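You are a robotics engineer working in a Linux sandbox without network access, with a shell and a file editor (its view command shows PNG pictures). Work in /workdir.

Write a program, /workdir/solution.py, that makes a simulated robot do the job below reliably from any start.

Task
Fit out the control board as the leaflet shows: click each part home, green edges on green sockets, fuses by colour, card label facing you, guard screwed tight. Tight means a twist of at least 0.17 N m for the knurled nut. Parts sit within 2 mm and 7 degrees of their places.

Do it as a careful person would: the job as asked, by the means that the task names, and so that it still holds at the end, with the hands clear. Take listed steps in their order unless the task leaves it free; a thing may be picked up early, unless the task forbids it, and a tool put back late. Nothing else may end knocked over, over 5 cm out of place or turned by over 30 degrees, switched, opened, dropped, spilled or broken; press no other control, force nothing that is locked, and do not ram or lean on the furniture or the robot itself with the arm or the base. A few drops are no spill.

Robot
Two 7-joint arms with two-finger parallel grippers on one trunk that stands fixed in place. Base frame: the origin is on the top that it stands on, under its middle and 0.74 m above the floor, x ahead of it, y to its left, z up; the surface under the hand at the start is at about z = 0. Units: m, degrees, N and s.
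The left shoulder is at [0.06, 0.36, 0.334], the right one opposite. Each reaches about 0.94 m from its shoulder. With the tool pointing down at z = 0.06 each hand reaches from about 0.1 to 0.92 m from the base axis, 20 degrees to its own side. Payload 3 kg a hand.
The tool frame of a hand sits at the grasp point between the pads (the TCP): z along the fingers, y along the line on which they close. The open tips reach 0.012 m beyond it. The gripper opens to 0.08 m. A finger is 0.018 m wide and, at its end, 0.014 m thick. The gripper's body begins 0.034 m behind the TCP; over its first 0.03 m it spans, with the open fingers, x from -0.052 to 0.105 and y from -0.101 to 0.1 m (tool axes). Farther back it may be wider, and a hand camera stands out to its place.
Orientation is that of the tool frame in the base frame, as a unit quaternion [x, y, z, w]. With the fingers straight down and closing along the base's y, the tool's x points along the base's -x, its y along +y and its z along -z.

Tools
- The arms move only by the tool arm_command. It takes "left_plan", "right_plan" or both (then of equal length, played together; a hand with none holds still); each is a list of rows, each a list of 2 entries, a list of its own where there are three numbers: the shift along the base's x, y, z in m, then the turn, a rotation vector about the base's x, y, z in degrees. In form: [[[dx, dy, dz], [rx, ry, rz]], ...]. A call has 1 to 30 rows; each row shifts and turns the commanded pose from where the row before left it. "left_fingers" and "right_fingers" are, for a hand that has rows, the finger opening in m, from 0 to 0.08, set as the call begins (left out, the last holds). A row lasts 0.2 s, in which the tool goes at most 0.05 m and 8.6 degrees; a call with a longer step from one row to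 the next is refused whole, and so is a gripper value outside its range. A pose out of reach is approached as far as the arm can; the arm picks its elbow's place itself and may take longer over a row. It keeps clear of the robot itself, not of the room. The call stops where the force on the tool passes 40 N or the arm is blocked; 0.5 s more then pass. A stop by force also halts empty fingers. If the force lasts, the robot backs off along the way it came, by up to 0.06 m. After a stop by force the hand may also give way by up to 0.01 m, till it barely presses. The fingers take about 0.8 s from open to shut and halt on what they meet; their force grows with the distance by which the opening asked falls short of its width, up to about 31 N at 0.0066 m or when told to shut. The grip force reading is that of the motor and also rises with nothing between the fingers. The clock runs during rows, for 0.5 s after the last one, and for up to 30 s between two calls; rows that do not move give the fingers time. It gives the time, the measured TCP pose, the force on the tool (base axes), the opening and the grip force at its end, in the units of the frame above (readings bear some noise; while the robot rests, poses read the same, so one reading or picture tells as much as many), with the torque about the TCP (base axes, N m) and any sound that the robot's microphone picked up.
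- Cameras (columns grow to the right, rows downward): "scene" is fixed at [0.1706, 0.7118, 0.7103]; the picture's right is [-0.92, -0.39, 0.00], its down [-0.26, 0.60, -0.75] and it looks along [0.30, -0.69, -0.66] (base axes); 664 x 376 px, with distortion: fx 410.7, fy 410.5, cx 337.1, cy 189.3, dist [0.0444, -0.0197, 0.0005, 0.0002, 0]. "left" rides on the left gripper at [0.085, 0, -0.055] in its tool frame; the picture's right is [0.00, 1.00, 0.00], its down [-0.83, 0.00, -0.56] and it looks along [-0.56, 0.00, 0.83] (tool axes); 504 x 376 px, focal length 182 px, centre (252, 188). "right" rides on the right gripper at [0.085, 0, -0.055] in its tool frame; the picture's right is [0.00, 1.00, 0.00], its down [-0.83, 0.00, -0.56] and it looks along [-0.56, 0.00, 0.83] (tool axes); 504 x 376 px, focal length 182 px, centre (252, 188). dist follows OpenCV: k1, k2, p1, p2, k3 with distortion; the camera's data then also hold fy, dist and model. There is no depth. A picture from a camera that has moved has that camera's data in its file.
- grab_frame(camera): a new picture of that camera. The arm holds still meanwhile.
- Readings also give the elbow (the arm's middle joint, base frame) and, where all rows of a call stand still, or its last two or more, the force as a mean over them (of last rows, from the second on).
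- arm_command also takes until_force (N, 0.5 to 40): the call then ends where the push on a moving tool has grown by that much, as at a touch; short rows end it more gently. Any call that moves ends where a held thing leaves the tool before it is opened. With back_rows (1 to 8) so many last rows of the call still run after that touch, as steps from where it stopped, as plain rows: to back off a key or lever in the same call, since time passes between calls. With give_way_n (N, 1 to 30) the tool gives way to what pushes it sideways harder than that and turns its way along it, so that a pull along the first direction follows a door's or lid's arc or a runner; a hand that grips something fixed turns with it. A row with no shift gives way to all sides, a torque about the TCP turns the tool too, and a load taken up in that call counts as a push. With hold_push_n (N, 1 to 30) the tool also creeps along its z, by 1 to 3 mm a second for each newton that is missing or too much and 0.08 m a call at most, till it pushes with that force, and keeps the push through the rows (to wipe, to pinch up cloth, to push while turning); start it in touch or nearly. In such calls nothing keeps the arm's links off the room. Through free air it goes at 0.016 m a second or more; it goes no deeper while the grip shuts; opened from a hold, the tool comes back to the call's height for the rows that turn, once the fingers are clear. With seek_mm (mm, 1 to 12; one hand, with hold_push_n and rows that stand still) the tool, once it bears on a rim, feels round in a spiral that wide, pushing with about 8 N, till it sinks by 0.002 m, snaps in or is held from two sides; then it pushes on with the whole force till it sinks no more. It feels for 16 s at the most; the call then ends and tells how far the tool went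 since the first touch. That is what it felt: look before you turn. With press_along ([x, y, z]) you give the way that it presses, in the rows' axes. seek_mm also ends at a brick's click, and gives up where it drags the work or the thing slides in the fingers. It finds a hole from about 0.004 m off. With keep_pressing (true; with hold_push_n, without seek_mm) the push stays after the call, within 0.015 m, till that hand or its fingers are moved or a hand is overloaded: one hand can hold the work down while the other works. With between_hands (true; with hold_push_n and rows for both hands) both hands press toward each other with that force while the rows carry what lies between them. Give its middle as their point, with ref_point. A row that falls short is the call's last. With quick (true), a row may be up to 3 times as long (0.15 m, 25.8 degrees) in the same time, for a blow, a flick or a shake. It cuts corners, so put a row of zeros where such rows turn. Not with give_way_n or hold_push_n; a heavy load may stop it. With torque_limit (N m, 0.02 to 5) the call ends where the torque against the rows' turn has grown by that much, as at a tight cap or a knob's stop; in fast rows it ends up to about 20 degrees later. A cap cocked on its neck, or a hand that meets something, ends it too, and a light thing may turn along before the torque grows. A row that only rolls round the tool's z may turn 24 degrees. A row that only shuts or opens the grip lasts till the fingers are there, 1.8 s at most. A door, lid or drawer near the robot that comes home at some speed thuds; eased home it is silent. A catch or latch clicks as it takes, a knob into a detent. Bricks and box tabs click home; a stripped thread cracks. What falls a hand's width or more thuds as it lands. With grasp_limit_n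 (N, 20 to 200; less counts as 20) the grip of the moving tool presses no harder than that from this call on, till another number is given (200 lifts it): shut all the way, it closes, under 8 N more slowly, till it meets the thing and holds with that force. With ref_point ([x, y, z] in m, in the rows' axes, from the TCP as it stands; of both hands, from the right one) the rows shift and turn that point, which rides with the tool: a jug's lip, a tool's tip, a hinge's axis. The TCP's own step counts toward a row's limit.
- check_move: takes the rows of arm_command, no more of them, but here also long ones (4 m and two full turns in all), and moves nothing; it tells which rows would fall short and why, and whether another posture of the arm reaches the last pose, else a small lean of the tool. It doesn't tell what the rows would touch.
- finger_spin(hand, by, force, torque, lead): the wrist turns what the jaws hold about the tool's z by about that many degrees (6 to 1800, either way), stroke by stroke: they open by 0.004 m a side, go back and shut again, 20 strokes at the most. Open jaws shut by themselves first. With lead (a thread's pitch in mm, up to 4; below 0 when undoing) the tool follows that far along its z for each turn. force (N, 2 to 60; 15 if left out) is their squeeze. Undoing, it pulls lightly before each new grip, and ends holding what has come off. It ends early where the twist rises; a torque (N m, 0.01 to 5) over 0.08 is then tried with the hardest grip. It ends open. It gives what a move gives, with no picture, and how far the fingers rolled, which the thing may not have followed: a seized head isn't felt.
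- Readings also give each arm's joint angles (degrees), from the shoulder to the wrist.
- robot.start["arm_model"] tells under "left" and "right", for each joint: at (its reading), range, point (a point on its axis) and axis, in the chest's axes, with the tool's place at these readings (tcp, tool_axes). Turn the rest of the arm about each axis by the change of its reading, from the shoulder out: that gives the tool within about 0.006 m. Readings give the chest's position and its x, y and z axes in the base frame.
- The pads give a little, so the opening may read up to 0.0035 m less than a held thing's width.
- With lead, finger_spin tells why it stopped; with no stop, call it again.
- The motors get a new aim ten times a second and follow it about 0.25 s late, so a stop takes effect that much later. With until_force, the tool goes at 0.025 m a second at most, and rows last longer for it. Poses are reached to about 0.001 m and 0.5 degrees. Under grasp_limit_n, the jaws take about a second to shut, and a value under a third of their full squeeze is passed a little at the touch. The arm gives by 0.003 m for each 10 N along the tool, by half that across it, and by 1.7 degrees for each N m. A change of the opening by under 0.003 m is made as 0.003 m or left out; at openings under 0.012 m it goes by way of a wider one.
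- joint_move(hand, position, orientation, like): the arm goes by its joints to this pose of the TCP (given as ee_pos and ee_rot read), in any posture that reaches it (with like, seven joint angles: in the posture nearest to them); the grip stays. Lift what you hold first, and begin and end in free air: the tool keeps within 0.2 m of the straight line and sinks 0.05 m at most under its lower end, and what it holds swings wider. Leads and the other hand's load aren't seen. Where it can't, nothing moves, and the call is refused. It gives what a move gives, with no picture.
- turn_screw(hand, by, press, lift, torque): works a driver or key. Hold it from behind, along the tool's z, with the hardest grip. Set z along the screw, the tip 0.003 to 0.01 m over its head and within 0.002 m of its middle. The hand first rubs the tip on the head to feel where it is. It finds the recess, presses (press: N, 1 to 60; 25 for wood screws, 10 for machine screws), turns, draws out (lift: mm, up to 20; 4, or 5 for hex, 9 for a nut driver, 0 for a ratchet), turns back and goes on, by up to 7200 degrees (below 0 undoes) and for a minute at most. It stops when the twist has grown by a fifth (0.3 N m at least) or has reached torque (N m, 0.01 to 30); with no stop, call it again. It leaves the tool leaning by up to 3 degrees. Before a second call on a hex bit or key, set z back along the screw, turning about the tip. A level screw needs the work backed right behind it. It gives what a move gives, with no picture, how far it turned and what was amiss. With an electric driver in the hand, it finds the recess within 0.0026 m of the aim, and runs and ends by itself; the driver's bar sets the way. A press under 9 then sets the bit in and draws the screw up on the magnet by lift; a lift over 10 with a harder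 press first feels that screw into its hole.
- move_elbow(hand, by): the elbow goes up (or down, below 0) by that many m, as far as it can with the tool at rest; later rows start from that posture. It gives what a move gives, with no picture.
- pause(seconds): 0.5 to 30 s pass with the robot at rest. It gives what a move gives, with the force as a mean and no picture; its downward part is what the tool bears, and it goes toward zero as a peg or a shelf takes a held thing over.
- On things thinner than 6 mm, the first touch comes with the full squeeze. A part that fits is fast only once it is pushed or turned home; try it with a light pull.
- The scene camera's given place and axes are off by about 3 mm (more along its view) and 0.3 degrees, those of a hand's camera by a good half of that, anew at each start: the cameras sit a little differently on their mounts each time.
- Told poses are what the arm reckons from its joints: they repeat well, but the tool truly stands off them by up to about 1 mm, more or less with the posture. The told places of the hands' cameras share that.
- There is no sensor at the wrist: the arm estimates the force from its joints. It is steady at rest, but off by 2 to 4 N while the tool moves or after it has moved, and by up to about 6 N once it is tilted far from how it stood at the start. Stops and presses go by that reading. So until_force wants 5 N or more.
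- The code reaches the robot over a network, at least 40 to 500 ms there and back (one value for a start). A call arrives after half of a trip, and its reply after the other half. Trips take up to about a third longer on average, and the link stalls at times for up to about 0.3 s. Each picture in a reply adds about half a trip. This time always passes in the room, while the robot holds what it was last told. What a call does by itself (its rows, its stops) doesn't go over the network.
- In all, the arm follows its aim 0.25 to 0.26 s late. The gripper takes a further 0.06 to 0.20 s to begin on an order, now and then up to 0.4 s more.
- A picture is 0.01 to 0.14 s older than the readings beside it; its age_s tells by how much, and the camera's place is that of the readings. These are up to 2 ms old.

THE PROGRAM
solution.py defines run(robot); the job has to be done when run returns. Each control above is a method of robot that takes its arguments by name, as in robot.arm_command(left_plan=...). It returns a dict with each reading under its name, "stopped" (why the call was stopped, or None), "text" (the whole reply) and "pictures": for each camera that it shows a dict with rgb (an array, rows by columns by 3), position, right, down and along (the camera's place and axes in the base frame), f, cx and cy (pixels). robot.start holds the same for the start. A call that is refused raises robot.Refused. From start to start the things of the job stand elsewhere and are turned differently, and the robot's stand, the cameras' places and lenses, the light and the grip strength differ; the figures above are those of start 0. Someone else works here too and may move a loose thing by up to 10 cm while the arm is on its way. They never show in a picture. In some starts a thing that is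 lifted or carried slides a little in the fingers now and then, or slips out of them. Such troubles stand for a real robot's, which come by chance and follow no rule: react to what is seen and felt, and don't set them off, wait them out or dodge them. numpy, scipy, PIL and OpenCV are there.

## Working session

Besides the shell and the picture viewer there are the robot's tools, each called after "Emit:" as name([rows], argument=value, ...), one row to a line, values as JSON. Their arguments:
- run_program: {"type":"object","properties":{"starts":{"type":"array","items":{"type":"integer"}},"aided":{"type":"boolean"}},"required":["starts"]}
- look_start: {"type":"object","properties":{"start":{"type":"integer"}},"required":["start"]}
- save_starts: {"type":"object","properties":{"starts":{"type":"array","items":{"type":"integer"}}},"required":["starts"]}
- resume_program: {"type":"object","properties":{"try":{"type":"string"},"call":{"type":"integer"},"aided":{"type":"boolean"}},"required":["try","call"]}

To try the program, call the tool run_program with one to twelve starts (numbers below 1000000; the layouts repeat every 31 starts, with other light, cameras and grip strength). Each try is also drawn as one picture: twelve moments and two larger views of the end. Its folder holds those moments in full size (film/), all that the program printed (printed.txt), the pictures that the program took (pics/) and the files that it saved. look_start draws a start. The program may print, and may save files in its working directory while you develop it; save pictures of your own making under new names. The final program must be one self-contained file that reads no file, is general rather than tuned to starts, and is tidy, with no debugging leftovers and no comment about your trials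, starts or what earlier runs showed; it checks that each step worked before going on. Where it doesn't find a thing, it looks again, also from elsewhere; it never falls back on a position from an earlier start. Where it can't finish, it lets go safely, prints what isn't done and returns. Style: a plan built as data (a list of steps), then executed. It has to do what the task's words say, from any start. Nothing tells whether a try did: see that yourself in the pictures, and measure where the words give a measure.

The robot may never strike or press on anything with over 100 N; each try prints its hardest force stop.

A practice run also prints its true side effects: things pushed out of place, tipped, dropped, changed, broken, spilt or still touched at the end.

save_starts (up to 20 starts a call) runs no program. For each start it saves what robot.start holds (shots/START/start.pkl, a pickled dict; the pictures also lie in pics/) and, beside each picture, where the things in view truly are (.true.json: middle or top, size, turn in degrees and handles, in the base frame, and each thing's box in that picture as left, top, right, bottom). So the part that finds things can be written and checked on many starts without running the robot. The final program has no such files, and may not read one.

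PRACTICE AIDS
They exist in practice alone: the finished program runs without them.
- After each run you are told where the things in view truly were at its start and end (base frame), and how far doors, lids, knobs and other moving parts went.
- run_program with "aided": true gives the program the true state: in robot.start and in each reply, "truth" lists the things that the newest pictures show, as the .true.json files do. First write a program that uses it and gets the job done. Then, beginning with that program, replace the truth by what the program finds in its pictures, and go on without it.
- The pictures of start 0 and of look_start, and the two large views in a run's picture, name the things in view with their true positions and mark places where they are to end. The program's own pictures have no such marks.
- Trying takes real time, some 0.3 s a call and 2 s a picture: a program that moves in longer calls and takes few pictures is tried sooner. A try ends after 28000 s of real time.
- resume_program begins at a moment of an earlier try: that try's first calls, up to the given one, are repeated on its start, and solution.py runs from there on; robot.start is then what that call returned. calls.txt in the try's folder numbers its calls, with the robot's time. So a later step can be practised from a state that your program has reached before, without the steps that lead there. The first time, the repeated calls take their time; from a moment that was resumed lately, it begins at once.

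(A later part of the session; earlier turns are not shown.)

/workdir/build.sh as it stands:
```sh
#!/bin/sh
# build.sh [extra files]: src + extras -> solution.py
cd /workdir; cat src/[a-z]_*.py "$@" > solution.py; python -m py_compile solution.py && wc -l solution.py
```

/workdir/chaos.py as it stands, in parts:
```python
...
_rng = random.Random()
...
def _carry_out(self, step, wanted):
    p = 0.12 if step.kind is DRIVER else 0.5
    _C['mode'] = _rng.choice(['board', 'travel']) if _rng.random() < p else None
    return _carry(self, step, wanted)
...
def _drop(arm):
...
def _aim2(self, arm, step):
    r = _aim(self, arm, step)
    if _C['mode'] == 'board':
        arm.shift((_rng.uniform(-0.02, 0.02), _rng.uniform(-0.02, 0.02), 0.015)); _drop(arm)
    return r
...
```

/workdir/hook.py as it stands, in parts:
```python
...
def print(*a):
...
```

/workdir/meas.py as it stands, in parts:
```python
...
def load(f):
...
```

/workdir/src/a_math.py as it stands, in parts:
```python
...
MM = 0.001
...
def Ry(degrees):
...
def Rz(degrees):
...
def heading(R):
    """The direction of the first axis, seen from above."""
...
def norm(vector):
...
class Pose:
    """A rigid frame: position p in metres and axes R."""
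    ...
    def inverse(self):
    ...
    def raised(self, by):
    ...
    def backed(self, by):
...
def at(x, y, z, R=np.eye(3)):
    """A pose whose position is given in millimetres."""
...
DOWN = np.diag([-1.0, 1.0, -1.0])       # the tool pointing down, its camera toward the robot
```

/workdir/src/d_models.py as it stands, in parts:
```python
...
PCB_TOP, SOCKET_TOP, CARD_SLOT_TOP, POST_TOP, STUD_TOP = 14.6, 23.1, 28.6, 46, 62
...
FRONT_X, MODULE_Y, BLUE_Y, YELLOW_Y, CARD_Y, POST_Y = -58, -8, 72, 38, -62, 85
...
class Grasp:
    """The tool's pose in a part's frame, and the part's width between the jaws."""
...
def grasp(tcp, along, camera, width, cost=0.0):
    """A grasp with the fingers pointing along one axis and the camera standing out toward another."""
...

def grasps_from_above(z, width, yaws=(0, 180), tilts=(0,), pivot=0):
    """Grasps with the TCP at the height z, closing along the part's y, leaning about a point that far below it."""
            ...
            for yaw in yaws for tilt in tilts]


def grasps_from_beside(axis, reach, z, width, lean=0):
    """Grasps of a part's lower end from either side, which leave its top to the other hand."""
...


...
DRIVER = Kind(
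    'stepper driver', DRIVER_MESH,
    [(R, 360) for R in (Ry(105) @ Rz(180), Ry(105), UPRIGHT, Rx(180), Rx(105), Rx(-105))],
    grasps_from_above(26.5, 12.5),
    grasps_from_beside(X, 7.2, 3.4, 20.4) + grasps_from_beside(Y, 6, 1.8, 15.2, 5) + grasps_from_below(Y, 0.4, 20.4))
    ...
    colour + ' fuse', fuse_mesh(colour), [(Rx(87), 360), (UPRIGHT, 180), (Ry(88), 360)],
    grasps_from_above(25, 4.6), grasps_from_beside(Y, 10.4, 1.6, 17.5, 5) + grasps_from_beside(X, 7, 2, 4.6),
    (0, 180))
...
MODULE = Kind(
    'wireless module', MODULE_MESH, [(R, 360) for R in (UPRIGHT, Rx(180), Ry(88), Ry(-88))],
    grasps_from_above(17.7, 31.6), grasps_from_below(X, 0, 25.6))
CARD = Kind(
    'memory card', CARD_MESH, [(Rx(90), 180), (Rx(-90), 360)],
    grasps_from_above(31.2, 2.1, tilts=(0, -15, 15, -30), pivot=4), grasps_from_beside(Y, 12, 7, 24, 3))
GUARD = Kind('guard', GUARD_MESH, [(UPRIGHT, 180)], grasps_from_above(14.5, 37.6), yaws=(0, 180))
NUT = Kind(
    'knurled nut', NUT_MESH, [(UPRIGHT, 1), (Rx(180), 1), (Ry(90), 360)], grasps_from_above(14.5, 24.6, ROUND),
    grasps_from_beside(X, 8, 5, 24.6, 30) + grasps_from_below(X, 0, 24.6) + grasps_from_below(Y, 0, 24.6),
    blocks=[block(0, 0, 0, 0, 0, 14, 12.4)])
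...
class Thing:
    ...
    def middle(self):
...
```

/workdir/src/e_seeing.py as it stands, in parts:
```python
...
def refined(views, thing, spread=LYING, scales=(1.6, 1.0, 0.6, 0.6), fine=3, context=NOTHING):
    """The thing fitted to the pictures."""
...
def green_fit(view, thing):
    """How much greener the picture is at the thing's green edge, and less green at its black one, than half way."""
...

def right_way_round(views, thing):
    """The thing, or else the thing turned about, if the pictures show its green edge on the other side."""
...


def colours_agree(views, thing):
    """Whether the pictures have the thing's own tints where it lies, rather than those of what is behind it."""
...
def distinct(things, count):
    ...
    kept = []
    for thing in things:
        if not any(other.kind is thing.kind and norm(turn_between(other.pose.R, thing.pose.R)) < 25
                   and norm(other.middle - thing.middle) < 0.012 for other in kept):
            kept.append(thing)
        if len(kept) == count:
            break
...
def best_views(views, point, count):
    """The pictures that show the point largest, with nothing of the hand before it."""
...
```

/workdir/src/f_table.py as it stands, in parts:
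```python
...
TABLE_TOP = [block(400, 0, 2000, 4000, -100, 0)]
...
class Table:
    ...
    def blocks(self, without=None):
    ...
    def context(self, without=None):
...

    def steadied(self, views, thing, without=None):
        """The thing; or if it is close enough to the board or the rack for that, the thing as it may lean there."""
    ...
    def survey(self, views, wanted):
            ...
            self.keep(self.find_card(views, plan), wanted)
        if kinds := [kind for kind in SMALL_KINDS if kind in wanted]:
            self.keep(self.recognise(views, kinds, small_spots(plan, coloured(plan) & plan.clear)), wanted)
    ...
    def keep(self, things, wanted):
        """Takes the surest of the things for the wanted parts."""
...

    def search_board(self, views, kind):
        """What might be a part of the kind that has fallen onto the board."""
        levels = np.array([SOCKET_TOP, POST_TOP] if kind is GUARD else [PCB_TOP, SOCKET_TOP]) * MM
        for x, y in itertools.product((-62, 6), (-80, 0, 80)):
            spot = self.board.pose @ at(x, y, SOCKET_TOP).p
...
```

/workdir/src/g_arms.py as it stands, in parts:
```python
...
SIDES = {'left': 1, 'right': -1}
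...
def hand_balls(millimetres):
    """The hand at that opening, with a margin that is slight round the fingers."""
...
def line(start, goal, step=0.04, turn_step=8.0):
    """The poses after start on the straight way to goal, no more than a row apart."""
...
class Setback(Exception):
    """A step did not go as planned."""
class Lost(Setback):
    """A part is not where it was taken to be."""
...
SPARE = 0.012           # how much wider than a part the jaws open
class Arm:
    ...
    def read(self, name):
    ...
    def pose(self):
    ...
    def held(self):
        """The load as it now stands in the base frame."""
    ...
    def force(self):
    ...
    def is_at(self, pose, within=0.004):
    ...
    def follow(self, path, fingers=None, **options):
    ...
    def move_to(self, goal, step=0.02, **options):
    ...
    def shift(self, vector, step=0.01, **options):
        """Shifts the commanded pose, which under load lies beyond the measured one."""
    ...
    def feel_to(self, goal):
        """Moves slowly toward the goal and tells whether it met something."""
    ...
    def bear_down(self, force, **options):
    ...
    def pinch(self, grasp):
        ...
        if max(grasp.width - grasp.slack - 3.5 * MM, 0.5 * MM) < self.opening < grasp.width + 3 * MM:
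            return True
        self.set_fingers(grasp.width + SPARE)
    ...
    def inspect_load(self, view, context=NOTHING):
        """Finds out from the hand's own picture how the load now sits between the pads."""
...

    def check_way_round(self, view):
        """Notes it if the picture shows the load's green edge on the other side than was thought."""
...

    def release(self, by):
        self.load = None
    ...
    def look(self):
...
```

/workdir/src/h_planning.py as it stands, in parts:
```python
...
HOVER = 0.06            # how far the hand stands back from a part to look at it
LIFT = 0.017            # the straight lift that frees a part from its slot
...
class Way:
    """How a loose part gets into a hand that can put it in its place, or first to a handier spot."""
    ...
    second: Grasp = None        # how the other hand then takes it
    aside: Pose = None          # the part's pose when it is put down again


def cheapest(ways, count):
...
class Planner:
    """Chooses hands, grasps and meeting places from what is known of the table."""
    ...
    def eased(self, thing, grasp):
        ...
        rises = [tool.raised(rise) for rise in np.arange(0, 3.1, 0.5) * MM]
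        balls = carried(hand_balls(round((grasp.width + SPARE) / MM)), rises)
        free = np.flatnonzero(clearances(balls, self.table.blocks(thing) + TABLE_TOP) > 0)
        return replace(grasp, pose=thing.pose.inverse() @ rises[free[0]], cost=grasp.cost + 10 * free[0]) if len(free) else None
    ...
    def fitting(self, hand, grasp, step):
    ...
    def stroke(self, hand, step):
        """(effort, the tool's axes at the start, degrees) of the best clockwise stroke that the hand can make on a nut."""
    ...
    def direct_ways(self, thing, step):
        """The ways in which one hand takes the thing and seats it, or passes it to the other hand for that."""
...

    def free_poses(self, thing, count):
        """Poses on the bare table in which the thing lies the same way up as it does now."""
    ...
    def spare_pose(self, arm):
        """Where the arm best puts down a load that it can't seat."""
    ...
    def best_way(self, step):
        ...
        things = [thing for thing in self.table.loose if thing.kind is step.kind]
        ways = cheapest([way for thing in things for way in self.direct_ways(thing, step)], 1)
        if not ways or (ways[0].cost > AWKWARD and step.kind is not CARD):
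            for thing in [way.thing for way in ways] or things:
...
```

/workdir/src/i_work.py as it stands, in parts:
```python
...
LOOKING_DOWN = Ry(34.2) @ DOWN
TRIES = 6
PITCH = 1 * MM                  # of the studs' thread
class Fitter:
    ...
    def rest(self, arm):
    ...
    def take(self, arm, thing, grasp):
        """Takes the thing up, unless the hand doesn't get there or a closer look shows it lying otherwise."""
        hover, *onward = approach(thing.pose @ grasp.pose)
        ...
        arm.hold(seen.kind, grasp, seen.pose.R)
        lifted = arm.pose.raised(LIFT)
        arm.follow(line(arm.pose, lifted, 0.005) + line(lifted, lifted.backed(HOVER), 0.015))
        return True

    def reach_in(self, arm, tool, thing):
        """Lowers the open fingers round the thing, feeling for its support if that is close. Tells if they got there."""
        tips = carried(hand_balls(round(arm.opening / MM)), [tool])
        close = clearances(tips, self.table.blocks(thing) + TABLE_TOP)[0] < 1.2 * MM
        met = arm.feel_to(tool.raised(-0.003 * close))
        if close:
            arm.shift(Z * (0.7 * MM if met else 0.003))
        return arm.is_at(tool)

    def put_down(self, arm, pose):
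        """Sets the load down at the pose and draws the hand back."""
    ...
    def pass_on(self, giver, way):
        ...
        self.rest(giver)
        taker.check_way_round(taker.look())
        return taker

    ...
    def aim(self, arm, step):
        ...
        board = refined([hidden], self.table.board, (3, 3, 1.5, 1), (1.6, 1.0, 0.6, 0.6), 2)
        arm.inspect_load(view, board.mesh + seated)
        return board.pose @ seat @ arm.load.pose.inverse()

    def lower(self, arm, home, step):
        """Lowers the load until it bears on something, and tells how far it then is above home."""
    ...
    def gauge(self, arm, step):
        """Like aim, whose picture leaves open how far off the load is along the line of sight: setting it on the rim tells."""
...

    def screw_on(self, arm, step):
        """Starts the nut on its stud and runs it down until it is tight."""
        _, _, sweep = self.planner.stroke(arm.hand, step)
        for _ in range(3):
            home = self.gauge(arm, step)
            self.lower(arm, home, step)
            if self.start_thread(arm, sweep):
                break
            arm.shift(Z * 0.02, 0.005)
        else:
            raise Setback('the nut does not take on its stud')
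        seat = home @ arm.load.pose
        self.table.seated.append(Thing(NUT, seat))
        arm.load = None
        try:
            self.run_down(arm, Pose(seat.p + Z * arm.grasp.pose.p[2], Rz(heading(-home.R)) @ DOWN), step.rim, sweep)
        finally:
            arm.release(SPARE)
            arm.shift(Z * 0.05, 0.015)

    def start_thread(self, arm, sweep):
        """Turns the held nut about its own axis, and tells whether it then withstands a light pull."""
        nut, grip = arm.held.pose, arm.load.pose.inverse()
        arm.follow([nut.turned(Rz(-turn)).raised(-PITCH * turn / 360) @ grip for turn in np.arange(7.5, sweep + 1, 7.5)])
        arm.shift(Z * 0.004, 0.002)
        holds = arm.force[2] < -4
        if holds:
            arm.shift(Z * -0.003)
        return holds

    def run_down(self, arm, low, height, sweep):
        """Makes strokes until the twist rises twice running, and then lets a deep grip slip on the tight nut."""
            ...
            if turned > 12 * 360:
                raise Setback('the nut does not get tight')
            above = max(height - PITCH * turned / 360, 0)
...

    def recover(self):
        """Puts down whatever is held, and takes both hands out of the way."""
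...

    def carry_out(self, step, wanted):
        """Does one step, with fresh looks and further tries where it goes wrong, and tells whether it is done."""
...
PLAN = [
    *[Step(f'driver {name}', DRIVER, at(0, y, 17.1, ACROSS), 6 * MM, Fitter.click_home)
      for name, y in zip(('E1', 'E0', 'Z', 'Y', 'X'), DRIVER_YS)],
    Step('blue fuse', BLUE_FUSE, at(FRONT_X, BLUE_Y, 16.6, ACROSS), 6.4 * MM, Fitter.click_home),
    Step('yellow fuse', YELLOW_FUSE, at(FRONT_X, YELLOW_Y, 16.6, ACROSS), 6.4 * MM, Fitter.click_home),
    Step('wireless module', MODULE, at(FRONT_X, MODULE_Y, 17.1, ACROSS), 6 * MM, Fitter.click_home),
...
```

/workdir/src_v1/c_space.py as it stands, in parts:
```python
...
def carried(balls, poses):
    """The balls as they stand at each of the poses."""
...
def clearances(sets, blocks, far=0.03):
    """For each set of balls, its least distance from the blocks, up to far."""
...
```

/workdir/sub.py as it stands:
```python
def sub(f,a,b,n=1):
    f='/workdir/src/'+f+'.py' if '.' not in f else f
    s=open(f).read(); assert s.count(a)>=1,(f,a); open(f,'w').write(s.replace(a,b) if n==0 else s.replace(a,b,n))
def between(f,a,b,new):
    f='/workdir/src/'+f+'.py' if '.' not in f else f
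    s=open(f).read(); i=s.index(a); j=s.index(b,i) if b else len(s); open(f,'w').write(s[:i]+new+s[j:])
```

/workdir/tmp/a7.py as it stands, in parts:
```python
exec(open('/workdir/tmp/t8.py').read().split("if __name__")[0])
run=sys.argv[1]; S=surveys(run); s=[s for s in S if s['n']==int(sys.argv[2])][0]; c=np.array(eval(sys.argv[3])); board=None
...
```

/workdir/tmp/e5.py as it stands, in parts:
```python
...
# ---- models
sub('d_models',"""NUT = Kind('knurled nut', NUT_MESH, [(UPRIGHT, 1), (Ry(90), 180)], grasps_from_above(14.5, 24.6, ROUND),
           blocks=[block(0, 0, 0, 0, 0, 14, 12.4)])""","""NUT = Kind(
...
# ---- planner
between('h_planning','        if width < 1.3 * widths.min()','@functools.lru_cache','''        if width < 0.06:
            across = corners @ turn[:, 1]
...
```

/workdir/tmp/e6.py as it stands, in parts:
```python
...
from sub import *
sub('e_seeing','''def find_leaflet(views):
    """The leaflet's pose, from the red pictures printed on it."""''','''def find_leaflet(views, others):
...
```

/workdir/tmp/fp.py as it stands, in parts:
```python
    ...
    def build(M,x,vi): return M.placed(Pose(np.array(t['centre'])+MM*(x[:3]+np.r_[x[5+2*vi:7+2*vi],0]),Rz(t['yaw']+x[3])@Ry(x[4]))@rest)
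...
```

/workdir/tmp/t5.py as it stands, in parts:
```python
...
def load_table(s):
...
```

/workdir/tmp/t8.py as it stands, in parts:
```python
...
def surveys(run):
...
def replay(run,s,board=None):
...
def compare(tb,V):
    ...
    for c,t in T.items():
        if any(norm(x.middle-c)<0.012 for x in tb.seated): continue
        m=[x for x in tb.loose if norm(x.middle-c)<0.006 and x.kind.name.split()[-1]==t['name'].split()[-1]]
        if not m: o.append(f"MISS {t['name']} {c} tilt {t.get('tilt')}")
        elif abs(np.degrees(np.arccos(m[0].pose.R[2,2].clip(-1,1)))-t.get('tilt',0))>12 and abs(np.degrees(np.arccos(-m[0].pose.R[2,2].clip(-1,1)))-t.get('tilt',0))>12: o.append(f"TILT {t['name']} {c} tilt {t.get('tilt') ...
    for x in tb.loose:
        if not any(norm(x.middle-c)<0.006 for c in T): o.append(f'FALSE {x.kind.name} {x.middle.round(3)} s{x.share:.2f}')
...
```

```bash
cd /workdir && cat > tmp/e1.py <<'E'
from sub import *
# fuse and card grasps
sub('d_models',"grasps_from_above(25, 4.6), grasps_from_beside(Y, 10.4, 1.6, 17.5, 5) +","grasps_from_above(26.2, 4.6), grasps_from_beside(Y, 10, 2.6, 17.5, 2) +")
sub('d_models',"tilts=(0, -15, 15, -30)","tilts=(0, 15, -15, 30, -30, 45)")
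# closed jaws must be clear too
sub('h_planning','''        balls = carried(hand_balls(round((grasp.width + SPARE) / MM)), rises)
        free =''','''        balls = carried(np.vstack([hand_balls(round(width / MM)) for width in (grasp.width - grasp.slack, grasp.width + SPARE)]), rises)
        free =''')
between('i_work','    def reach_in(','    def put_down','''    def reach_in(self, arm, tool, thing):
        """Lowers the open fingers round the thing, down to its support if that is close. Tells if they got there."""
        tips = carried(hand_balls(round(arm.opening / MM)), [tool])
        if clearances(tips, self.table.blocks(thing) + TABLE_TOP)[0] > 1.2 * MM:
            arm.feel_to(tool)
        elif not (arm.feel_to(tool.raised(0.002)) or arm.feel_to(tool.raised(-0.0045))):
            arm.move_to(tool)
        return arm.is_at(tool)

''')
# way round
between('g_arms','    def check_way_round','    def release','')
sub('i_work','''        taker.check_way_round(taker.look())
''','')
sub('i_work','''        arm.inspect_load(view, board.mesh + seated)
''','''        arm.inspect_load(view, board.mesh + seated)
        if is_turned_about([view], arm.held, 15):
            raise Setback(f'the {step.kind.name} is held the wrong way round')
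''')
between('e_seeing','def right_way_round','def colours_agree','''def turned_about(thing):
    return replace(thing, pose=thing.pose @ Pose(R=Rz(180)))


def is_turned_about(views, thing, evidence):
    """Whether the pictures show the thing's green edge on the other side than its pose has it."""
    keyed = thing.kind in (DRIVER, MODULE)
    return keyed and sum(green_fit(view, turned_about(thing)) - green_fit(view, thing) for view in views) > evidence


def right_way_round(views, thing):
    return turned_about(thing) if is_turned_about(views, thing, 2) else thing


''')
sub('i_work','''        arm.shift(Z * 0.004, 0.002)
        holds = arm.force[2] < -4
        if holds:
            arm.shift(Z * -0.003)
        return holds
''','''        before = arm.pose
        arm.shift(Z * 0.005, 0.002)
        holds = arm.pose.p[2] - before.p[2] < 1.5 * MM
        if holds:
            arm.shift(Z * -0.004)
        return holds
''')
sub('i_work','TRIES = 6','TRIES = 8')
E
./py tmp/e1.py; cat tmp/t5.py | head -30; cat > tmp/c1.py <<'E'
exec(open('/workdir/tmp/t5.py').read().split("if __name__")[0])
np.set_printoptions(precision=0)
for s in map(int,sys.argv[1:]):
    tb=load_table(s); pl=Planner(tb); step=PLAN[8]
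    tb.loose=[t for t in tb.loose if t.kind in (CARD,NUT,GUARD)]; tb.seated=[Thing(st.kind,tb.board.pose@st.seat) for st in PLAN[:8]]
    c=[t for t in tb.loose if t.kind is CARD][0]
    ws=cheapest(pl.direct_ways(c,step),4)
    print(s,(c.middle[:2]*1e3),round(heading(c.pose.R)),[f"{w.hand[0]}{w.cost:.0f} t{np.degrees(np.arcsin(-(w.grasp.pose.R[2,0]))):.0f}" for w in ws],flush=True)
E
(./py tmp/c1.py $(seq 0 15) > tmp/o1.txt &  ./py tmp/c1.py $(seq 16 30) > tmp/o2.txt; wait); cat tmp/o1.txt tmp/o2.txt
```

```text
exec(open('/workdir/dev.py').read())
K={k.name:k for k in (DRIVER,BLUE_FUSE,YELLOW_FUSE,MODULE,CARD,GUARD,NUT,BOARD,RACK,LEAFLET)}
def load_table(s):
    d=pk(f'/workdir/tmp/tb{s}.pkl'); tb=Table(); tb.clutter=[Block(Pose(p,R),h,r) for p,R,h,r in d['clutter']]
    for n,p,R in d['things']:
        t=Thing(K[n],Pose(p,R))
        if t.kind is BOARD: tb.board=t
        elif t.kind is RACK: tb.rack=t
        elif t.kind is LEAFLET: tb.leaflet=t
        else: tb.loose.append(t)
    return tb
if __name__=='__main__':
  for k in (DRIVER,BLUE_FUSE,MODULE,CARD):
    if len(sys.argv)<2: print(k.name,[[int(can_pass(a,b)) for b in k.fitting] for a in k.passing])
  for s in map(int,sys.argv[1:]):
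    tb=load_table(s); pl=Planner(tb); o=f'{s}:'; t0=time.time()
    for st in PLAN:
        for it in range(3):
            w=pl.best_way(st)
            if not w: o+=f' [{st.name} NONE]'; break
            o+=f" {st.kind.name.split()[-1][:2]}{w.hand[0].upper()}{'>' if w.meeting else '~' if w.aside else ''}{w.cost:.0f}"
            tb.loose.remove(w.thing)
            if w.aside: tb.loose.append(Thing(st.kind,w.aside))
            else: break
        tb.seated.append(Thing(st.kind,tb.board.pose@st.seat))
    print(o,'t%.0f'%(time.time()-t0),flush=True)
0 [ 246. -168.] -80 ['l72 t-0', 'l87 t-0', 'r133 t-30', 'r158 t-45']
1 [128. -62.] -91 ['l282 t-15', 'l320 t15', 'r455 t-15', 'r507 t15']
2 [ 277. -321.] -90 ['r205 t-45', 'l243 t15', 'l249 t-15', 'l279 t-30']
3 [ 230. -264.] -90 ['r191 t-45', 'l303 t-30', 'l319 t15', 'l319 t-15']
4 [  77. -151.] -103 ['l252 t-15', 'l252 t15', 'r360 t-15', 'r361 t15']
5 [ 152. -239.] -100 ['r230 t-45', 'r419 t-30', 'l643 t-45', 'r803 t-0']
6 [133.  19.] -117 ['r98 t-15', 'r105 t15', 'r132 t-30', 'r179 t-45']
7 [ 231. -185.] -86 ['r161 t-45', 'l194 t-0', 'l197 t-0', 'l242 t15']
8 [ 261. -245.] -81 ['r165 t-45', 'l196 t15', 'l196 t-15', 'r270 t-30']
9 [ 224. -187.] -99 ['r146 t-30', 'r158 t-45', 'l204 t-0', 'l215 t15']
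10 [ 337. -222.] -75 ['l75 t-0', 'l90 t-0', 'l100 t-15', 'l121 t15']
11 [ 162. -221.] -77 ['r224 t-45', 'l335 t-30', 'r407 t-30', 'l520 t-45']
12 [ 242. -175.] -86 ['l74 t-0', 'l91 t-0', 'r132 t-30', 'r157 t-45']
13 [ 206. -118.] -124 ['r121 t-15', 'r127 t-30', 'r128 t15', 'l151 t-0']
14 [ 262. -180.] -67 ['l88 t-0', 'l99 t-15', 'l111 t-0', 'l134 t-30']
15 [ 227. -259.] -98 ['r166 t-45', 'l251 t15', 'l253 t-15', 'r305 t-30']
16 [ 156. -267.] -116 ['r248 t-45', 'l488 t-45', 'r809 t15', 'r1188 t-0']
17 [  96. -188.] -81 ['l352 t15', 'l389 t-15', 'r462 t-30', 'l524 t-30']
18 [ 104. -183.] -94 ['r153 t-45', 'r249 t-30', 'l258 t15', 'l264 t-15']
19 [150. -63.] -77 ['l93 t-15', 'l160 t15', 'l162 t-0', 'l162 t-0']
20 [ 250. -271.] -109 ['r152 t-45', 'l159 t15', 'l201 t-15', 'r246 t-30']
21 [ 139. -100.] -76 ['l79 t-0', 'l94 t-0', 'r207 t-15', 'l241 t-15']
22 [ 258. -141.] -92 ['r108 t-15', 'r132 t-30', 'l148 t-0', 'l154 t-15']
23 [ 235. -201.] -73 ['r166 t-45', 'l209 t15', 'l209 t-15', 'r219 t-30']
24 [ 312. -262.] -57 ['l59 t-0', 'l72 t-0', 'l100 t-15', 'l109 t15']
25 [ 102. -223.] -112 ['r231 t-45', 'l447 t-45', 'r510 t-30', 'r870 t15']
26 [ 138. -116.] -88 ['l68 t-0', 'l81 t-0', 'r150 t-30', 'r209 t-15']
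27 [ 248. -280.] -91 ['r189 t-45', 'l262 t15', 'l267 t-15', 'l299 t-30']
28 [ 239. -135.] -87 ['l85 t-0', 'l111 t-0', 'r125 t-15', 'r131 t-30']
29 [ 264. -263.] -93 ['r160 t-45', 'l169 t15', 'l175 t-15', 'r251 t-30']
30 [ 152. -151.] -61 ['l220 t15', 'l220 t-15', 'l298 t-0', 'l313 t-0']
```

```bash
cd /workdir && cat > tmp/e2.py <<'E'
from sub import *
between('d_models','def grasps_from_above','def grasps_from_beside','''def grasps_from_above(z, width, yaws=(0, 180), tilt=0):
    """Grasps with the TCP at the height z, closing along the part's y, leaning about a point near the pads' middle."""
    return [Grasp(at(0, 0, z - 4, Rz(yaw) @ Ry(tilt) @ DOWN).backed(4 * MM), width * MM, 1.5 * abs(tilt)) for yaw in yaws]


''')
sub('d_models',"    grasps_from_above(31.2, 2.1, tilts=(0, 15, -15, 30, -30, 45), pivot=4), grasps_from_beside(Y, 12, 7, 24, 3))",
"    [grasp for tilt in (0, 15, -15, 30, -30, 45) for grasp in grasps_from_above(31.2 + abs(tilt) / 15, 2.1, tilt=tilt)],\n    grasps_from_beside(Y, 12, 7, 24, 2))")
# a nut on its stud
sub('f_table','''        if kinds := [kind''','''        if wanted[0] is NUT:
            self.keep(self.search_studs(views), wanted)
        if kinds := [kind''')
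sub('f_table','''    def search_board(''','''    def search_studs(self, views):
        """What might be a nut that has been left on a stud."""
        for y in (-POST_Y, POST_Y):
            guess = Thing(NUT, self.board.pose @ at(0, y, STUD_TOP - 2))
            near = best_views(views, guess.middle, 4)
            found = refined(near, guess, (1, 1, 3, 1), context=self.context())
            if colours_agree(near, found):
                yield found

    def search_board(''')
sub('f_table','''        levels = np.array([SOCKET_TOP, POST_TOP] if kind is GUARD else [PCB_TOP, SOCKET_TOP]) * MM
''','''        levels = np.array([SOCKET_TOP, POST_TOP] if kind is GUARD else [PCB_TOP, SOCKET_TOP]) * MM
''')
sub('h_planning','''    aside: Pose = None          # the part's pose when it is put down again
''','''    aside: Pose = None          # the part's pose when it is put down again
    in_place: bool = False      # a nut that is on its stud already
''')
sub('h_planning','''        ways = cheapest([way for thing in things for way in self.direct_ways(thing, step)], 1)
''','''        for thing in things:
            if step.kind is NUT and self.table.is_at_place(thing, step):
                return self.way_on_stud(thing, step)
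        ways = cheapest([way for thing in things for way in self.direct_ways(thing, step)], 1)
''')
sub('h_planning','''    def free_poses(''','''    def way_on_stud(self, nut, step):
        hand, grasp = min(SIDES, key=lambda hand: self.stroke(hand, step)[0]), NUT.fitting[0]
        tool = Pose(nut.pose @ grasp.pose.p, self.stroke(hand, step)[1])
        return Way(0, nut, hand, replace(grasp, pose=nut.pose.inverse() @ tool), in_place=True)

    def free_poses(''')
sub('f_table','''    def steadied(''','''    def is_at_place(self, thing, step):
        return norm(thing.pose.p - self.board.pose @ step.seat.p) < step.rim + 3 * MM

    def steadied(''')
sub('i_work','''                continue
            if way.aside:''','''                continue
            if not way.in_place:
                lifted = arm.pose.raised(LIFT)
                arm.follow(line(arm.pose, lifted, 0.005) + line(lifted, lifted.backed(HOVER), 0.015))
            if way.aside:''')
sub('i_work','''        lifted = arm.pose.raised(LIFT)
        arm.follow(line(arm.pose, lifted, 0.005) + line(lifted, lifted.backed(HOVER), 0.015))
        return True''','''        return True''')
sub('i_work','"""Takes the thing up, unless','"""Takes hold of the thing, unless')
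between('i_work','    def screw_on(','    def start_thread','''    def screw_on(self, arm, step):
        """Starts the nut on its stud and runs it down until it is tight."""
        _, start, sweep = self.planner.stroke(arm.hand, step)
        for _ in range(3):
            if self.table.is_at_place(arm.held, step):
                seat = Pose(np.r_[arm.held.pose.p[:2], step.seat.p[2]])
                arm.bear_down(6)
            else:
                home = self.gauge(arm, step)
                seat = home @ arm.load.pose
                self.lower(arm, home, step)
            if self.start_thread(arm, sweep):
                break
            arm.shift(Z * 0.02, 0.005)
        else:
            raise Setback('the nut does not take on its stud')
        arm.load = None
        try:
            self.run_down(arm, Pose(seat.p + Z * arm.grasp.pose.p[2], start), step.rim, sweep)
        finally:
            arm.release(SPARE)
            arm.shift(Z * 0.05, 0.015)
        self.table.seated.append(Thing(NUT, seat))

''')
sub('i_work',"raise Setback('the nut does not get tight')","raise Lost('the nut does not get tight')")
between('i_work','    def recover(','    def carry_out','''    def get_rid(self, arm):
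        """Puts the load down on a free spot, or else on whatever is below it."""
        for _ in range(4):
            with contextlib.suppress(Unreachable):
                return self.put_down(arm, self.planner.spare_pose(arm))
        arm.feel_to(arm.pose.raised(-arm.pose.p[2]))
        arm.release(SPARE)
        arm.shift(Z * HOVER, 0.015)
        raise Lost(f'the {arm.hand} hand has set its load down where it was')

    def recover(self):
        """Puts down whatever is held, and takes both hands out of the way."""
        for arm in sorted(self.arms.values(), key=lambda arm: bool(arm.load)):
            try:
                if arm.load:
                    self.get_rid(arm)
            except Lost as setback:
                print(setback)
                self.looks = 0
            with contextlib.suppress(Unreachable):
                self.rest(arm)

''')
E
./py tmp/e2.py; cat tmp/t8.py; grep -n "def fit_model" -A62 src/b_render.py
```

```text
# replay surveys: python tmp/t8.py RUNGLOB [first-call ...]
exec(open('/workdir/dev.py').read())
import re,os
def surveys(run):
    L=open(f'/workdir/runs/{run}/log.txt').read().split('\n'); out=[]; cur=None; step=0
    for l in L:
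        m=re.search(r'carry_out (.*) \.$',l)
        if m: step=[s.name for s in PLAN].index(m.group(1))
        if re.search(r' survey \.',l): cur=dict(n=int(l.split()[0]),pics=[],step=step); out.append(cur)
        elif cur is not None and '. pic' in l: cur['pics'].append(int(l.split()[0]))
        elif ' found ' in l or 'PRINT' in l or 'fetch' in l: cur=None
    return [s for s in out if len(s['pics'])>3]
def replay(run,s,board=None):
    V=[rv(run,n) for n in s['pics']]; tb=Table(); tb.board=board
    if board: tb.seated=[Thing(st.kind,board.pose@st.seat) for st in PLAN[:s['step']]]
    tb.survey(V,[st.kind for st in PLAN[s['step']:]]); return tb,V
def compare(tb,V):
    T={tuple(t['centre']):t for v in V for t in v.truth if t['name'] in('stepper driver','fuse','wireless module','memory card','driver guard','knurled nut')}
    o=[]
    for c,t in T.items():
        if any(norm(x.middle-c)<0.012 for x in tb.seated): continue
        m=[x for x in tb.loose if norm(x.middle-c)<0.006 and x.kind.name.split()[-1]==t['name'].split()[-1]]
        if not m: o.append(f"MISS {t['name']} {c} tilt {t.get('tilt')}")
        elif abs(np.degrees(np.arccos(m[0].pose.R[2,2].clip(-1,1)))-t.get('tilt',0))>12 and abs(np.degrees(np.arccos(-m[0].pose.R[2,2].clip(-1,1)))-t.get('tilt',0))>12: o.append(f"TILT {t['name']} {c} tilt {t.get('tilt')} got {m[0].pose.R[2].round(2)} s{m[0].share:.2f}")
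    for x in tb.loose:
        if not any(norm(x.middle-c)<0.006 for c in T): o.append(f'FALSE {x.kind.name} {x.middle.round(3)} s{x.share:.2f}')
    return o
if __name__=='__main__':
  for run in map(os.path.basename,sorted(glob.glob('/workdir/runs/'+sys.argv[1]))):
    board=None; last=None
    for s in surveys(run):
        key=(s['step'],len(s['pics']))
        if board and (key==last and len(s['pics'])>8 or len(sys.argv)>2 and str(s['n']) not in sys.argv[2:]): continue
        last=key; t=time.time(); tb,V=replay(run,s,board); board=tb.board
        print(run[-2:],s['n'],'step',s['step'],len(V),compare(tb,V),'t%.0f'%(time.time()-t),flush=True)
208:def fit_model(views, build, spread, steps, scales, fine=3, context=NOTHING):
209-    """Finds the offsets x at which the mesh build(x) lies on the pictures.
210-
211-    spread tells how far each offset is expected to go, and steps moves it by about half a pixel.
212-    Returns x, and the share and the amount of the edges there that only the mesh explains."""
213-    x = np.zeros(len(spread))
214-    for scale in scales:
215-        compared = [Comparison(view, build(x), context, scale, min(fine, 2) if scale > 1 else fine) for view in views]
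216-        compared = [c for c in compared if c.usable]
217-        if not compared:
218-            return x, 0.0, 0.0
219-        H = np.diag(1 / np.square(spread))
220-        g = -H @ x
221-        nudged = [(build(x + step), build(x - step), 2 * step.sum()) for step in np.diag(steps)]
222-        for c in compared:
223-            J = np.stack([(c.predicted(ahead) - c.predicted(behind)).ravel() / span for ahead, behind, span in nudged])
224-            weighted = J * np.repeat(c.weights, 3) / (c.noise * 6 * (1 + scale ** 2))
225-            H, g = H + weighted @ J.T, g + weighted @ c.residual.ravel()
226-        change = np.linalg.solve(H, g)
227-        x = x + 1.2 * change / max(1, np.abs(change / steps).max() / (3 + 3 * scale))
228-    without = sum(c.fit_colours(context) for c in compared)
229-    amount = without - sum(c.misfit for c in compared)
230-    return x, amount / without, amount
231-
232-
233-def mount_shift(pictures):
234-    """How far a hand's camera sits off its told place, in its own axes, from where it sees the open pads."""
235-    grey = np.max([picture['rgb'].mean(2) for picture in pictures], 0).astype(np.float32)
236-    kernel = np.ones((21, 21), np.uint8)
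237-    middles = []
238-    for left in (125, 299):
239-        patch = cv2.resize(grey[222:302, left:left + 80], None, fx=4, fy=4)
240-        dark = (patch < np.percentile(patch, [15, 50]).mean()).astype(np.uint8)
241-        _, blobs, stats, _ = cv2.connectedComponentsWithStats(cv2.morphologyEx(dark, cv2.MORPH_OPEN, kernel))
242-        dark = (blobs == 1 + np.argmax(stats[1:, 4])).astype(np.uint8)
243-        rim = (2 * patch < cv2.erode(patch, kernel) + cv2.dilate(patch, kernel)) & (cv2.dilate(dark, kernel) > 0)
244-        rows, columns = np.nonzero(rim | (cv2.erode(dark, kernel[:13, :13]) > 0))
245-        middles.append([left + (columns.mean() + 0.5) / 4, 222 + (rows.mean() + 0.5) / 4])
246-    first = pictures[0]
247-    rays = (np.array(middles) - [first['cx'], first['cy']]) / first['f']
248-    seen = np.r_[rays.mean(0), 1] * PAD_SPAN / (rays[1, 0] - rays[0, 0])
249-    return np.clip(PAD_MIDDLE - seen, -6 * MM, 6 * MM)
250-
251-
252-PAD_SPAN = 90 * MM                                      # between the open pads' middles
253-PAD_MIDDLE = np.array([0.0, 38.1, 94.5]) * MM           # their mean place in the camera's axes
```

```bash
cd /workdir && (./py tmp/t8.py 027_start71 702 > tmp/o1.txt 2>&1 & ./py tmp/t8.py 027_start64 $(grep -E " survey \." runs/027_start64/log.txt | tail -1 | awk '{print $1}') > tmp/o2.txt 2>&1; wait); cat tmp/o1.txt tmp/o2.txt; cat > tmp/b6.py <<'E'
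exec(open('/workdir/tmp/t8.py').read().split("if __name__")[0])
for run in ('027_start71','027_start64'):
    S=surveys(run); tb,_=replay(run,S[0]); s=[s for s in S if s['step']==11][0]; tb,V=replay(run,s,tb.board)
    print([(t.middle.round(4),round(t.share,2)) for t in tb.loose],[ (t['centre']) for t in V[1].truth if 'nut' in t['name']])
    tb.loose=[]
    for y in (-85,85):
        g=Thing(NUT,tb.board.pose@at(0,y,60)); near=best_views(V,g.middle,4); f=refined(near,g,(1,1,3,1),context=tb.context()); print(y,f.middle,round(f.share,2),colours_agree(near,f))
E
./py tmp/b6.py
```

```text
71 2 step 0 8 [] t60
71 702 step 11 16 [] t20
64 2 step 0 8 [] t64
64 1029 step 11 16 [] t21
[(array([0.343, 0.175, 0.067]), np.float32(0.58))] [[0.343, 0.005, 0.063], [0.343, 0.175, 0.068]]
-85 [0.343 0.005 0.062] 0.03 False
85 [0.342 0.175 0.067] 0.58 True
[(array([0.429, 0.099, 0.006]), np.float32(0.74))] [[0.429, 0.098, 0.007], [0.343, -0.095, 0.063]]
-85 [ 0.343 -0.095  0.063] 0.08 False
85 [0.343 0.073 0.066] -0.82 False
```

```bash
cd /workdir && python - <<'E'
from sub import *
sub('chaos.py',"""        arm.shift((_rng.uniform(-0.02, 0.02), _rng.uniform(-0.02, 0.02), 0.015)); _drop(arm)""",
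"""        if step.kind is not NUT or _rng.random() < 0.6: arm.shift((_rng.uniform(-0.02, 0.02), _rng.uniform(-0.02, 0.02), 0.015))
        else: arm.move_to(r.raised(0.012))
        _drop(arm)""")
sub('chaos.py',"p = 0.12 if step.kind is DRIVER else 0.5","p = 0.2 if step.kind is DRIVER else 0.4")
E
./build.sh hook.py chaos.py
```

```text
2084 solution.py
```

Emit:
run_program(starts=[98,109,102,95], aided=true)

```text
start 98: the program crashed; ended at 0 s after 0 calls; force stops 0; side effects: none; picture: runs/028_start98/film.png
truly, at the start (base frame, m): driver guard middle [0.335, -0.412, 0.005], turned 172.0 degrees; stepper driver middle [0.2, 0.274, 0.008], turned -22.0 degrees; stepper driver middle [0.052, 0.081, 0.008], turned -120.0 degrees; stepper driver middle [0.206, 0.004, 0.008], turned 125.0 degrees; stepper driver middle [0.2, 0.114, 0.008], turned -108.0 degrees; stepper driver middle [0.166, -0.058, 0.008], turned -134.0 degrees; fuse middle [0.238, -0.179, 0.002], turned 102.0 degrees; fuse middle [0.317, -0.144, 0.003], turned -10.0 degrees; wireless module middle [0.136, 0.244, 0.007], turned 69.0 degrees; knurled nut middle [0.303, -0.265, 0.007], turned -55.0 degrees; knurled nut middle [0.423, -0.122, 0.007], turned -165.0 degrees; leaflet middle [0.581, -0.027, 0.133], turned -92.0 degrees
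truly, at the end (base frame, m): driver guard middle [0.335, -0.412, 0.005], turned 172.0 degrees; stepper driver middle [0.2, 0.274, 0.008], turned -22.0 degrees; stepper driver middle [0.052, 0.081, 0.008], turned -120.0 degrees; stepper driver middle [0.206, 0.004, 0.008], turned 125.0 degrees; stepper driver middle [0.2, 0.114, 0.008], turned -108.0 degrees; stepper driver middle [0.166, -0.058, 0.008], turned -134.0 degrees; fuse middle [0.238, -0.179, 0.002], turned 102.0 degrees; fuse middle [0.317, -0.144, 0.003], turned -10.0 degrees; wireless module middle [0.136, 0.244, 0.007], turned 69.0 degrees; knurled nut middle [0.303, -0.265, 0.007], turned -55.0 degrees; knurled nut middle [0.423, -0.122, 0.007], turned -165.0 degrees; leaflet middle [0.581, -0.027, 0.133], turned -92.0 degrees
Traceback (most recent call last):
  File "solution.py", line 2084, in <module>
    for _s in PLAN: _s.action = getattr(Fitter, _s.action.__name__)
                                ~~~~~~~^^^^^^^^^^^^^^^^^^^^^^^^^^^^
AttributeError: type object 'Fitter' has no attribute 'g'

start 109: the program crashed; ended at 0 s after 0 calls; force stops 0; side effects: none; picture: runs/028_start109/film.png
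truly, at the start (base frame, m): driver guard middle [0.372, -0.196, 0.005], turned -77.0 degrees; stepper driver middle [0.051, 0.212, 0.008], turned -156.0 degrees; stepper driver middle [0.388, 0.029, 0.008], turned -96.0 degrees; stepper driver middle [0.171, -0.085, 0.008], turned -119.0 degrees; stepper driver middle [0.353, 0.075, 0.008], turned -11.0 degrees; stepper driver middle [0.235, 0.195, 0.008], turned 64.0 degrees; fuse middle [0.278, -0.21, 0.002], turned -134.0 degrees; fuse middle [0.275, -0.12, 0.002], turned -33.0 degrees; wireless module middle [0.404, 0.286, 0.007], turned 116.0 degrees; memory card middle [0.155, -0.266, 0.021], turned -116.0 degrees; knurled nut middle [0.414, 0.1, 0.007], turned -136.0 degrees; knurled nut middle [0.068, -0.041, 0.007], turned -91.0 degrees; leaflet middle [0.561, -0.052, 0.133], turned -88.0 degrees
truly, at the end (base frame, m): driver guard middle [0.372, -0.196, 0.005], turned -77.0 degrees; stepper driver middle [0.051, 0.212, 0.008], turned -156.0 degrees; stepper driver middle [0.388, 0.029, 0.008], turned -96.0 degrees; stepper driver middle [0.171, -0.085, 0.008], turned -119.0 degrees; stepper driver middle [0.353, 0.075, 0.008], turned -11.0 degrees; stepper driver middle [0.235, 0.195, 0.008], turned 64.0 degrees; fuse middle [0.278, -0.21, 0.002], turned -134.0 degrees; fuse middle [0.275, -0.12, 0.002], turned -33.0 degrees; wireless module middle [0.404, 0.286, 0.007], turned 116.0 degrees; memory card middle [0.155, -0.266, 0.021], turned -116.0 degrees; knurled nut middle [0.414, 0.1, 0.007], turned -136.0 degrees; knurled nut middle [0.068, -0.041, 0.007], turned -91.0 degrees; leaflet middle [0.561, -0.052, 0.133], turned -88.0 degrees
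Traceback (most recent call last):
  File "solution.py", line 2084, in <module>
    for _s in PLAN: _s.action = getattr(Fitter, _s.action.__name__)
                                ~~~~~~~^^^^^^^^^^^^^^^^^^^^^^^^^^^^
AttributeError: type object 'Fitter' has no attribute 'g'

start 102: the program crashed; ended at 0 s after 0 calls; force stops 0; side effects: none; picture: runs/028_start102/film.png
truly, at the start (base frame, m): driver guard middle [0.369, -0.15, 0.005], turned -79.0 degrees; stepper driver middle [0.46, 0.122, 0.008], turned -18.0 degrees; stepper driver middle [0.187, 0.165, 0.008], turned -146.0 degrees; stepper driver middle [0.451, 0.016, 0.008], turned 105.0 degrees; stepper driver middle [0.319, 0.408, 0.008], turned 125.0 degrees; stepper driver middle [0.175, 0.239, 0.008], turned -86.0 degrees; fuse middle [0.17, -0.14, 0.002], turned -17.0 degrees; fuse middle [0.181, 0.064, 0.002], turned -2.0 degrees; wireless module middle [0.489, 0.304, 0.007], turned 180.0 degrees; memory card middle [0.224, -0.188, 0.021], turned -99.0 degrees; knurled nut middle [0.194, -0.002, 0.007], turned 59.0 degrees; leaflet middle [0.626, 0.091, 0.133], turned -87.0 degrees; slot rack middle [0.232, -0.138, 0.009], turned -99.0 degrees
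truly, at the end (base frame, m): driver guard middle [0.369, -0.15, 0.005], turned -79.0 degrees; stepper driver middle [0.46, 0.122, 0.008], turned -18.0 degrees; stepper driver middle [0.187, 0.165, 0.008], turned -146.0 degrees; stepper driver middle [0.451, 0.016, 0.008], turned 105.0 degrees; stepper driver middle [0.319, 0.408, 0.008], turned 125.0 degrees; stepper driver middle [0.175, 0.239, 0.008], turned -86.0 degrees; fuse middle [0.17, -0.14, 0.002], turned -17.0 degrees; fuse middle [0.181, 0.064, 0.002], turned -2.0 degrees; wireless module middle [0.489, 0.304, 0.007], turned 180.0 degrees; memory card middle [0.224, -0.188, 0.021], turned -99.0 degrees; knurled nut middle [0.194, -0.002, 0.007], turned 59.0 degrees; leaflet middle [0.626, 0.091, 0.133], turned -87.0 degrees; slot rack middle [0.232, -0.138, 0.009], turned -99.0 degrees
Traceback (most recent call last):
  File "solution.py", line 2084, in <module>
    for _s in PLAN: _s.action = getattr(Fitter, _s.action.__name__)
                                ~~~~~~~^^^^^^^^^^^^^^^^^^^^^^^^^^^^
AttributeError: type object 'Fitter' has no attribute 'g'

start 95: the program crashed; ended at 0 s after 0 calls; force stops 0; side effects: none; picture: runs/028_start95/film.png
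truly, at the start (base frame, m): driver guard middle [0.509, -0.313, 0.005], turned -173.0 degrees; stepper driver middle [0.248, 0.232, 0.008], turned -112.0 degrees; stepper driver middle [0.238, 0.29, 0.008], turned 33.0 degrees; stepper driver middle [0.458, 0.268, 0.008], turned 16.0 degrees; fuse middle [0.368, -0.259, 0.002], turned -117.0 degrees; fuse middle [0.323, -0.207, 0.002], turned 125.0 degrees; wireless module middle [0.427, 0.214, 0.007], turned 22.0 degrees; memory card middle [0.276, -0.321, 0.021], turned -89.0 degrees; knurled nut middle [0.226, -0.175, 0.007], turned 178.0 degrees; leaflet middle [0.639, 0.06, 0.133], turned -99.0 degrees; slot rack middle [0.276, -0.271, 0.009], turned -89.0 degrees
truly, at the end (base frame, m): driver guard middle [0.509, -0.313, 0.005], turned -173.0 degrees; stepper driver middle [0.248, 0.232, 0.008], turned -112.0 degrees; stepper driver middle [0.238, 0.29, 0.008], turned 33.0 degrees; stepper driver middle [0.458, 0.268, 0.008], turned 16.0 degrees; fuse middle [0.368, -0.259, 0.002], turned -117.0 degrees; fuse middle [0.323, -0.207, 0.002], turned 125.0 degrees; wireless module middle [0.427, 0.214, 0.007], turned 22.0 degrees; memory card middle [0.276, -0.321, 0.021], turned -89.0 degrees; knurled nut middle [0.226, -0.175, 0.007], turned 178.0 degrees; leaflet middle [0.639, 0.06, 0.133], turned -99.0 degrees; slot rack middle [0.276, -0.271, 0.009], turned -89.0 degrees
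Traceback (most recent call last):
  File "solution.py", line 2084, in <module>
    for _s in PLAN: _s.action = getattr(Fitter, _s.action.__name__)
                                ~~~~~~~^^^^^^^^^^^^^^^^^^^^^^^^^^^^
AttributeError: type object 'Fitter' has no attribute 'g'
```

```bash
cd /workdir && sed -i '$d' chaos.py && cat > build.sh <<'E'
#!/bin/sh
# build.sh [extra files]: src + extras -> solution.py
cd /workdir; cat src/[a-z]_*.py "$@" > solution.py; (cd tmp && python -c "import runpy; runpy.run_path('../solution.py')['run']") && wc -l solution.py; python -m pyflakes solution.py 2>/dev/null | head
E
./build.sh hook.py chaos.py
```

```text
2083 solution.py
```

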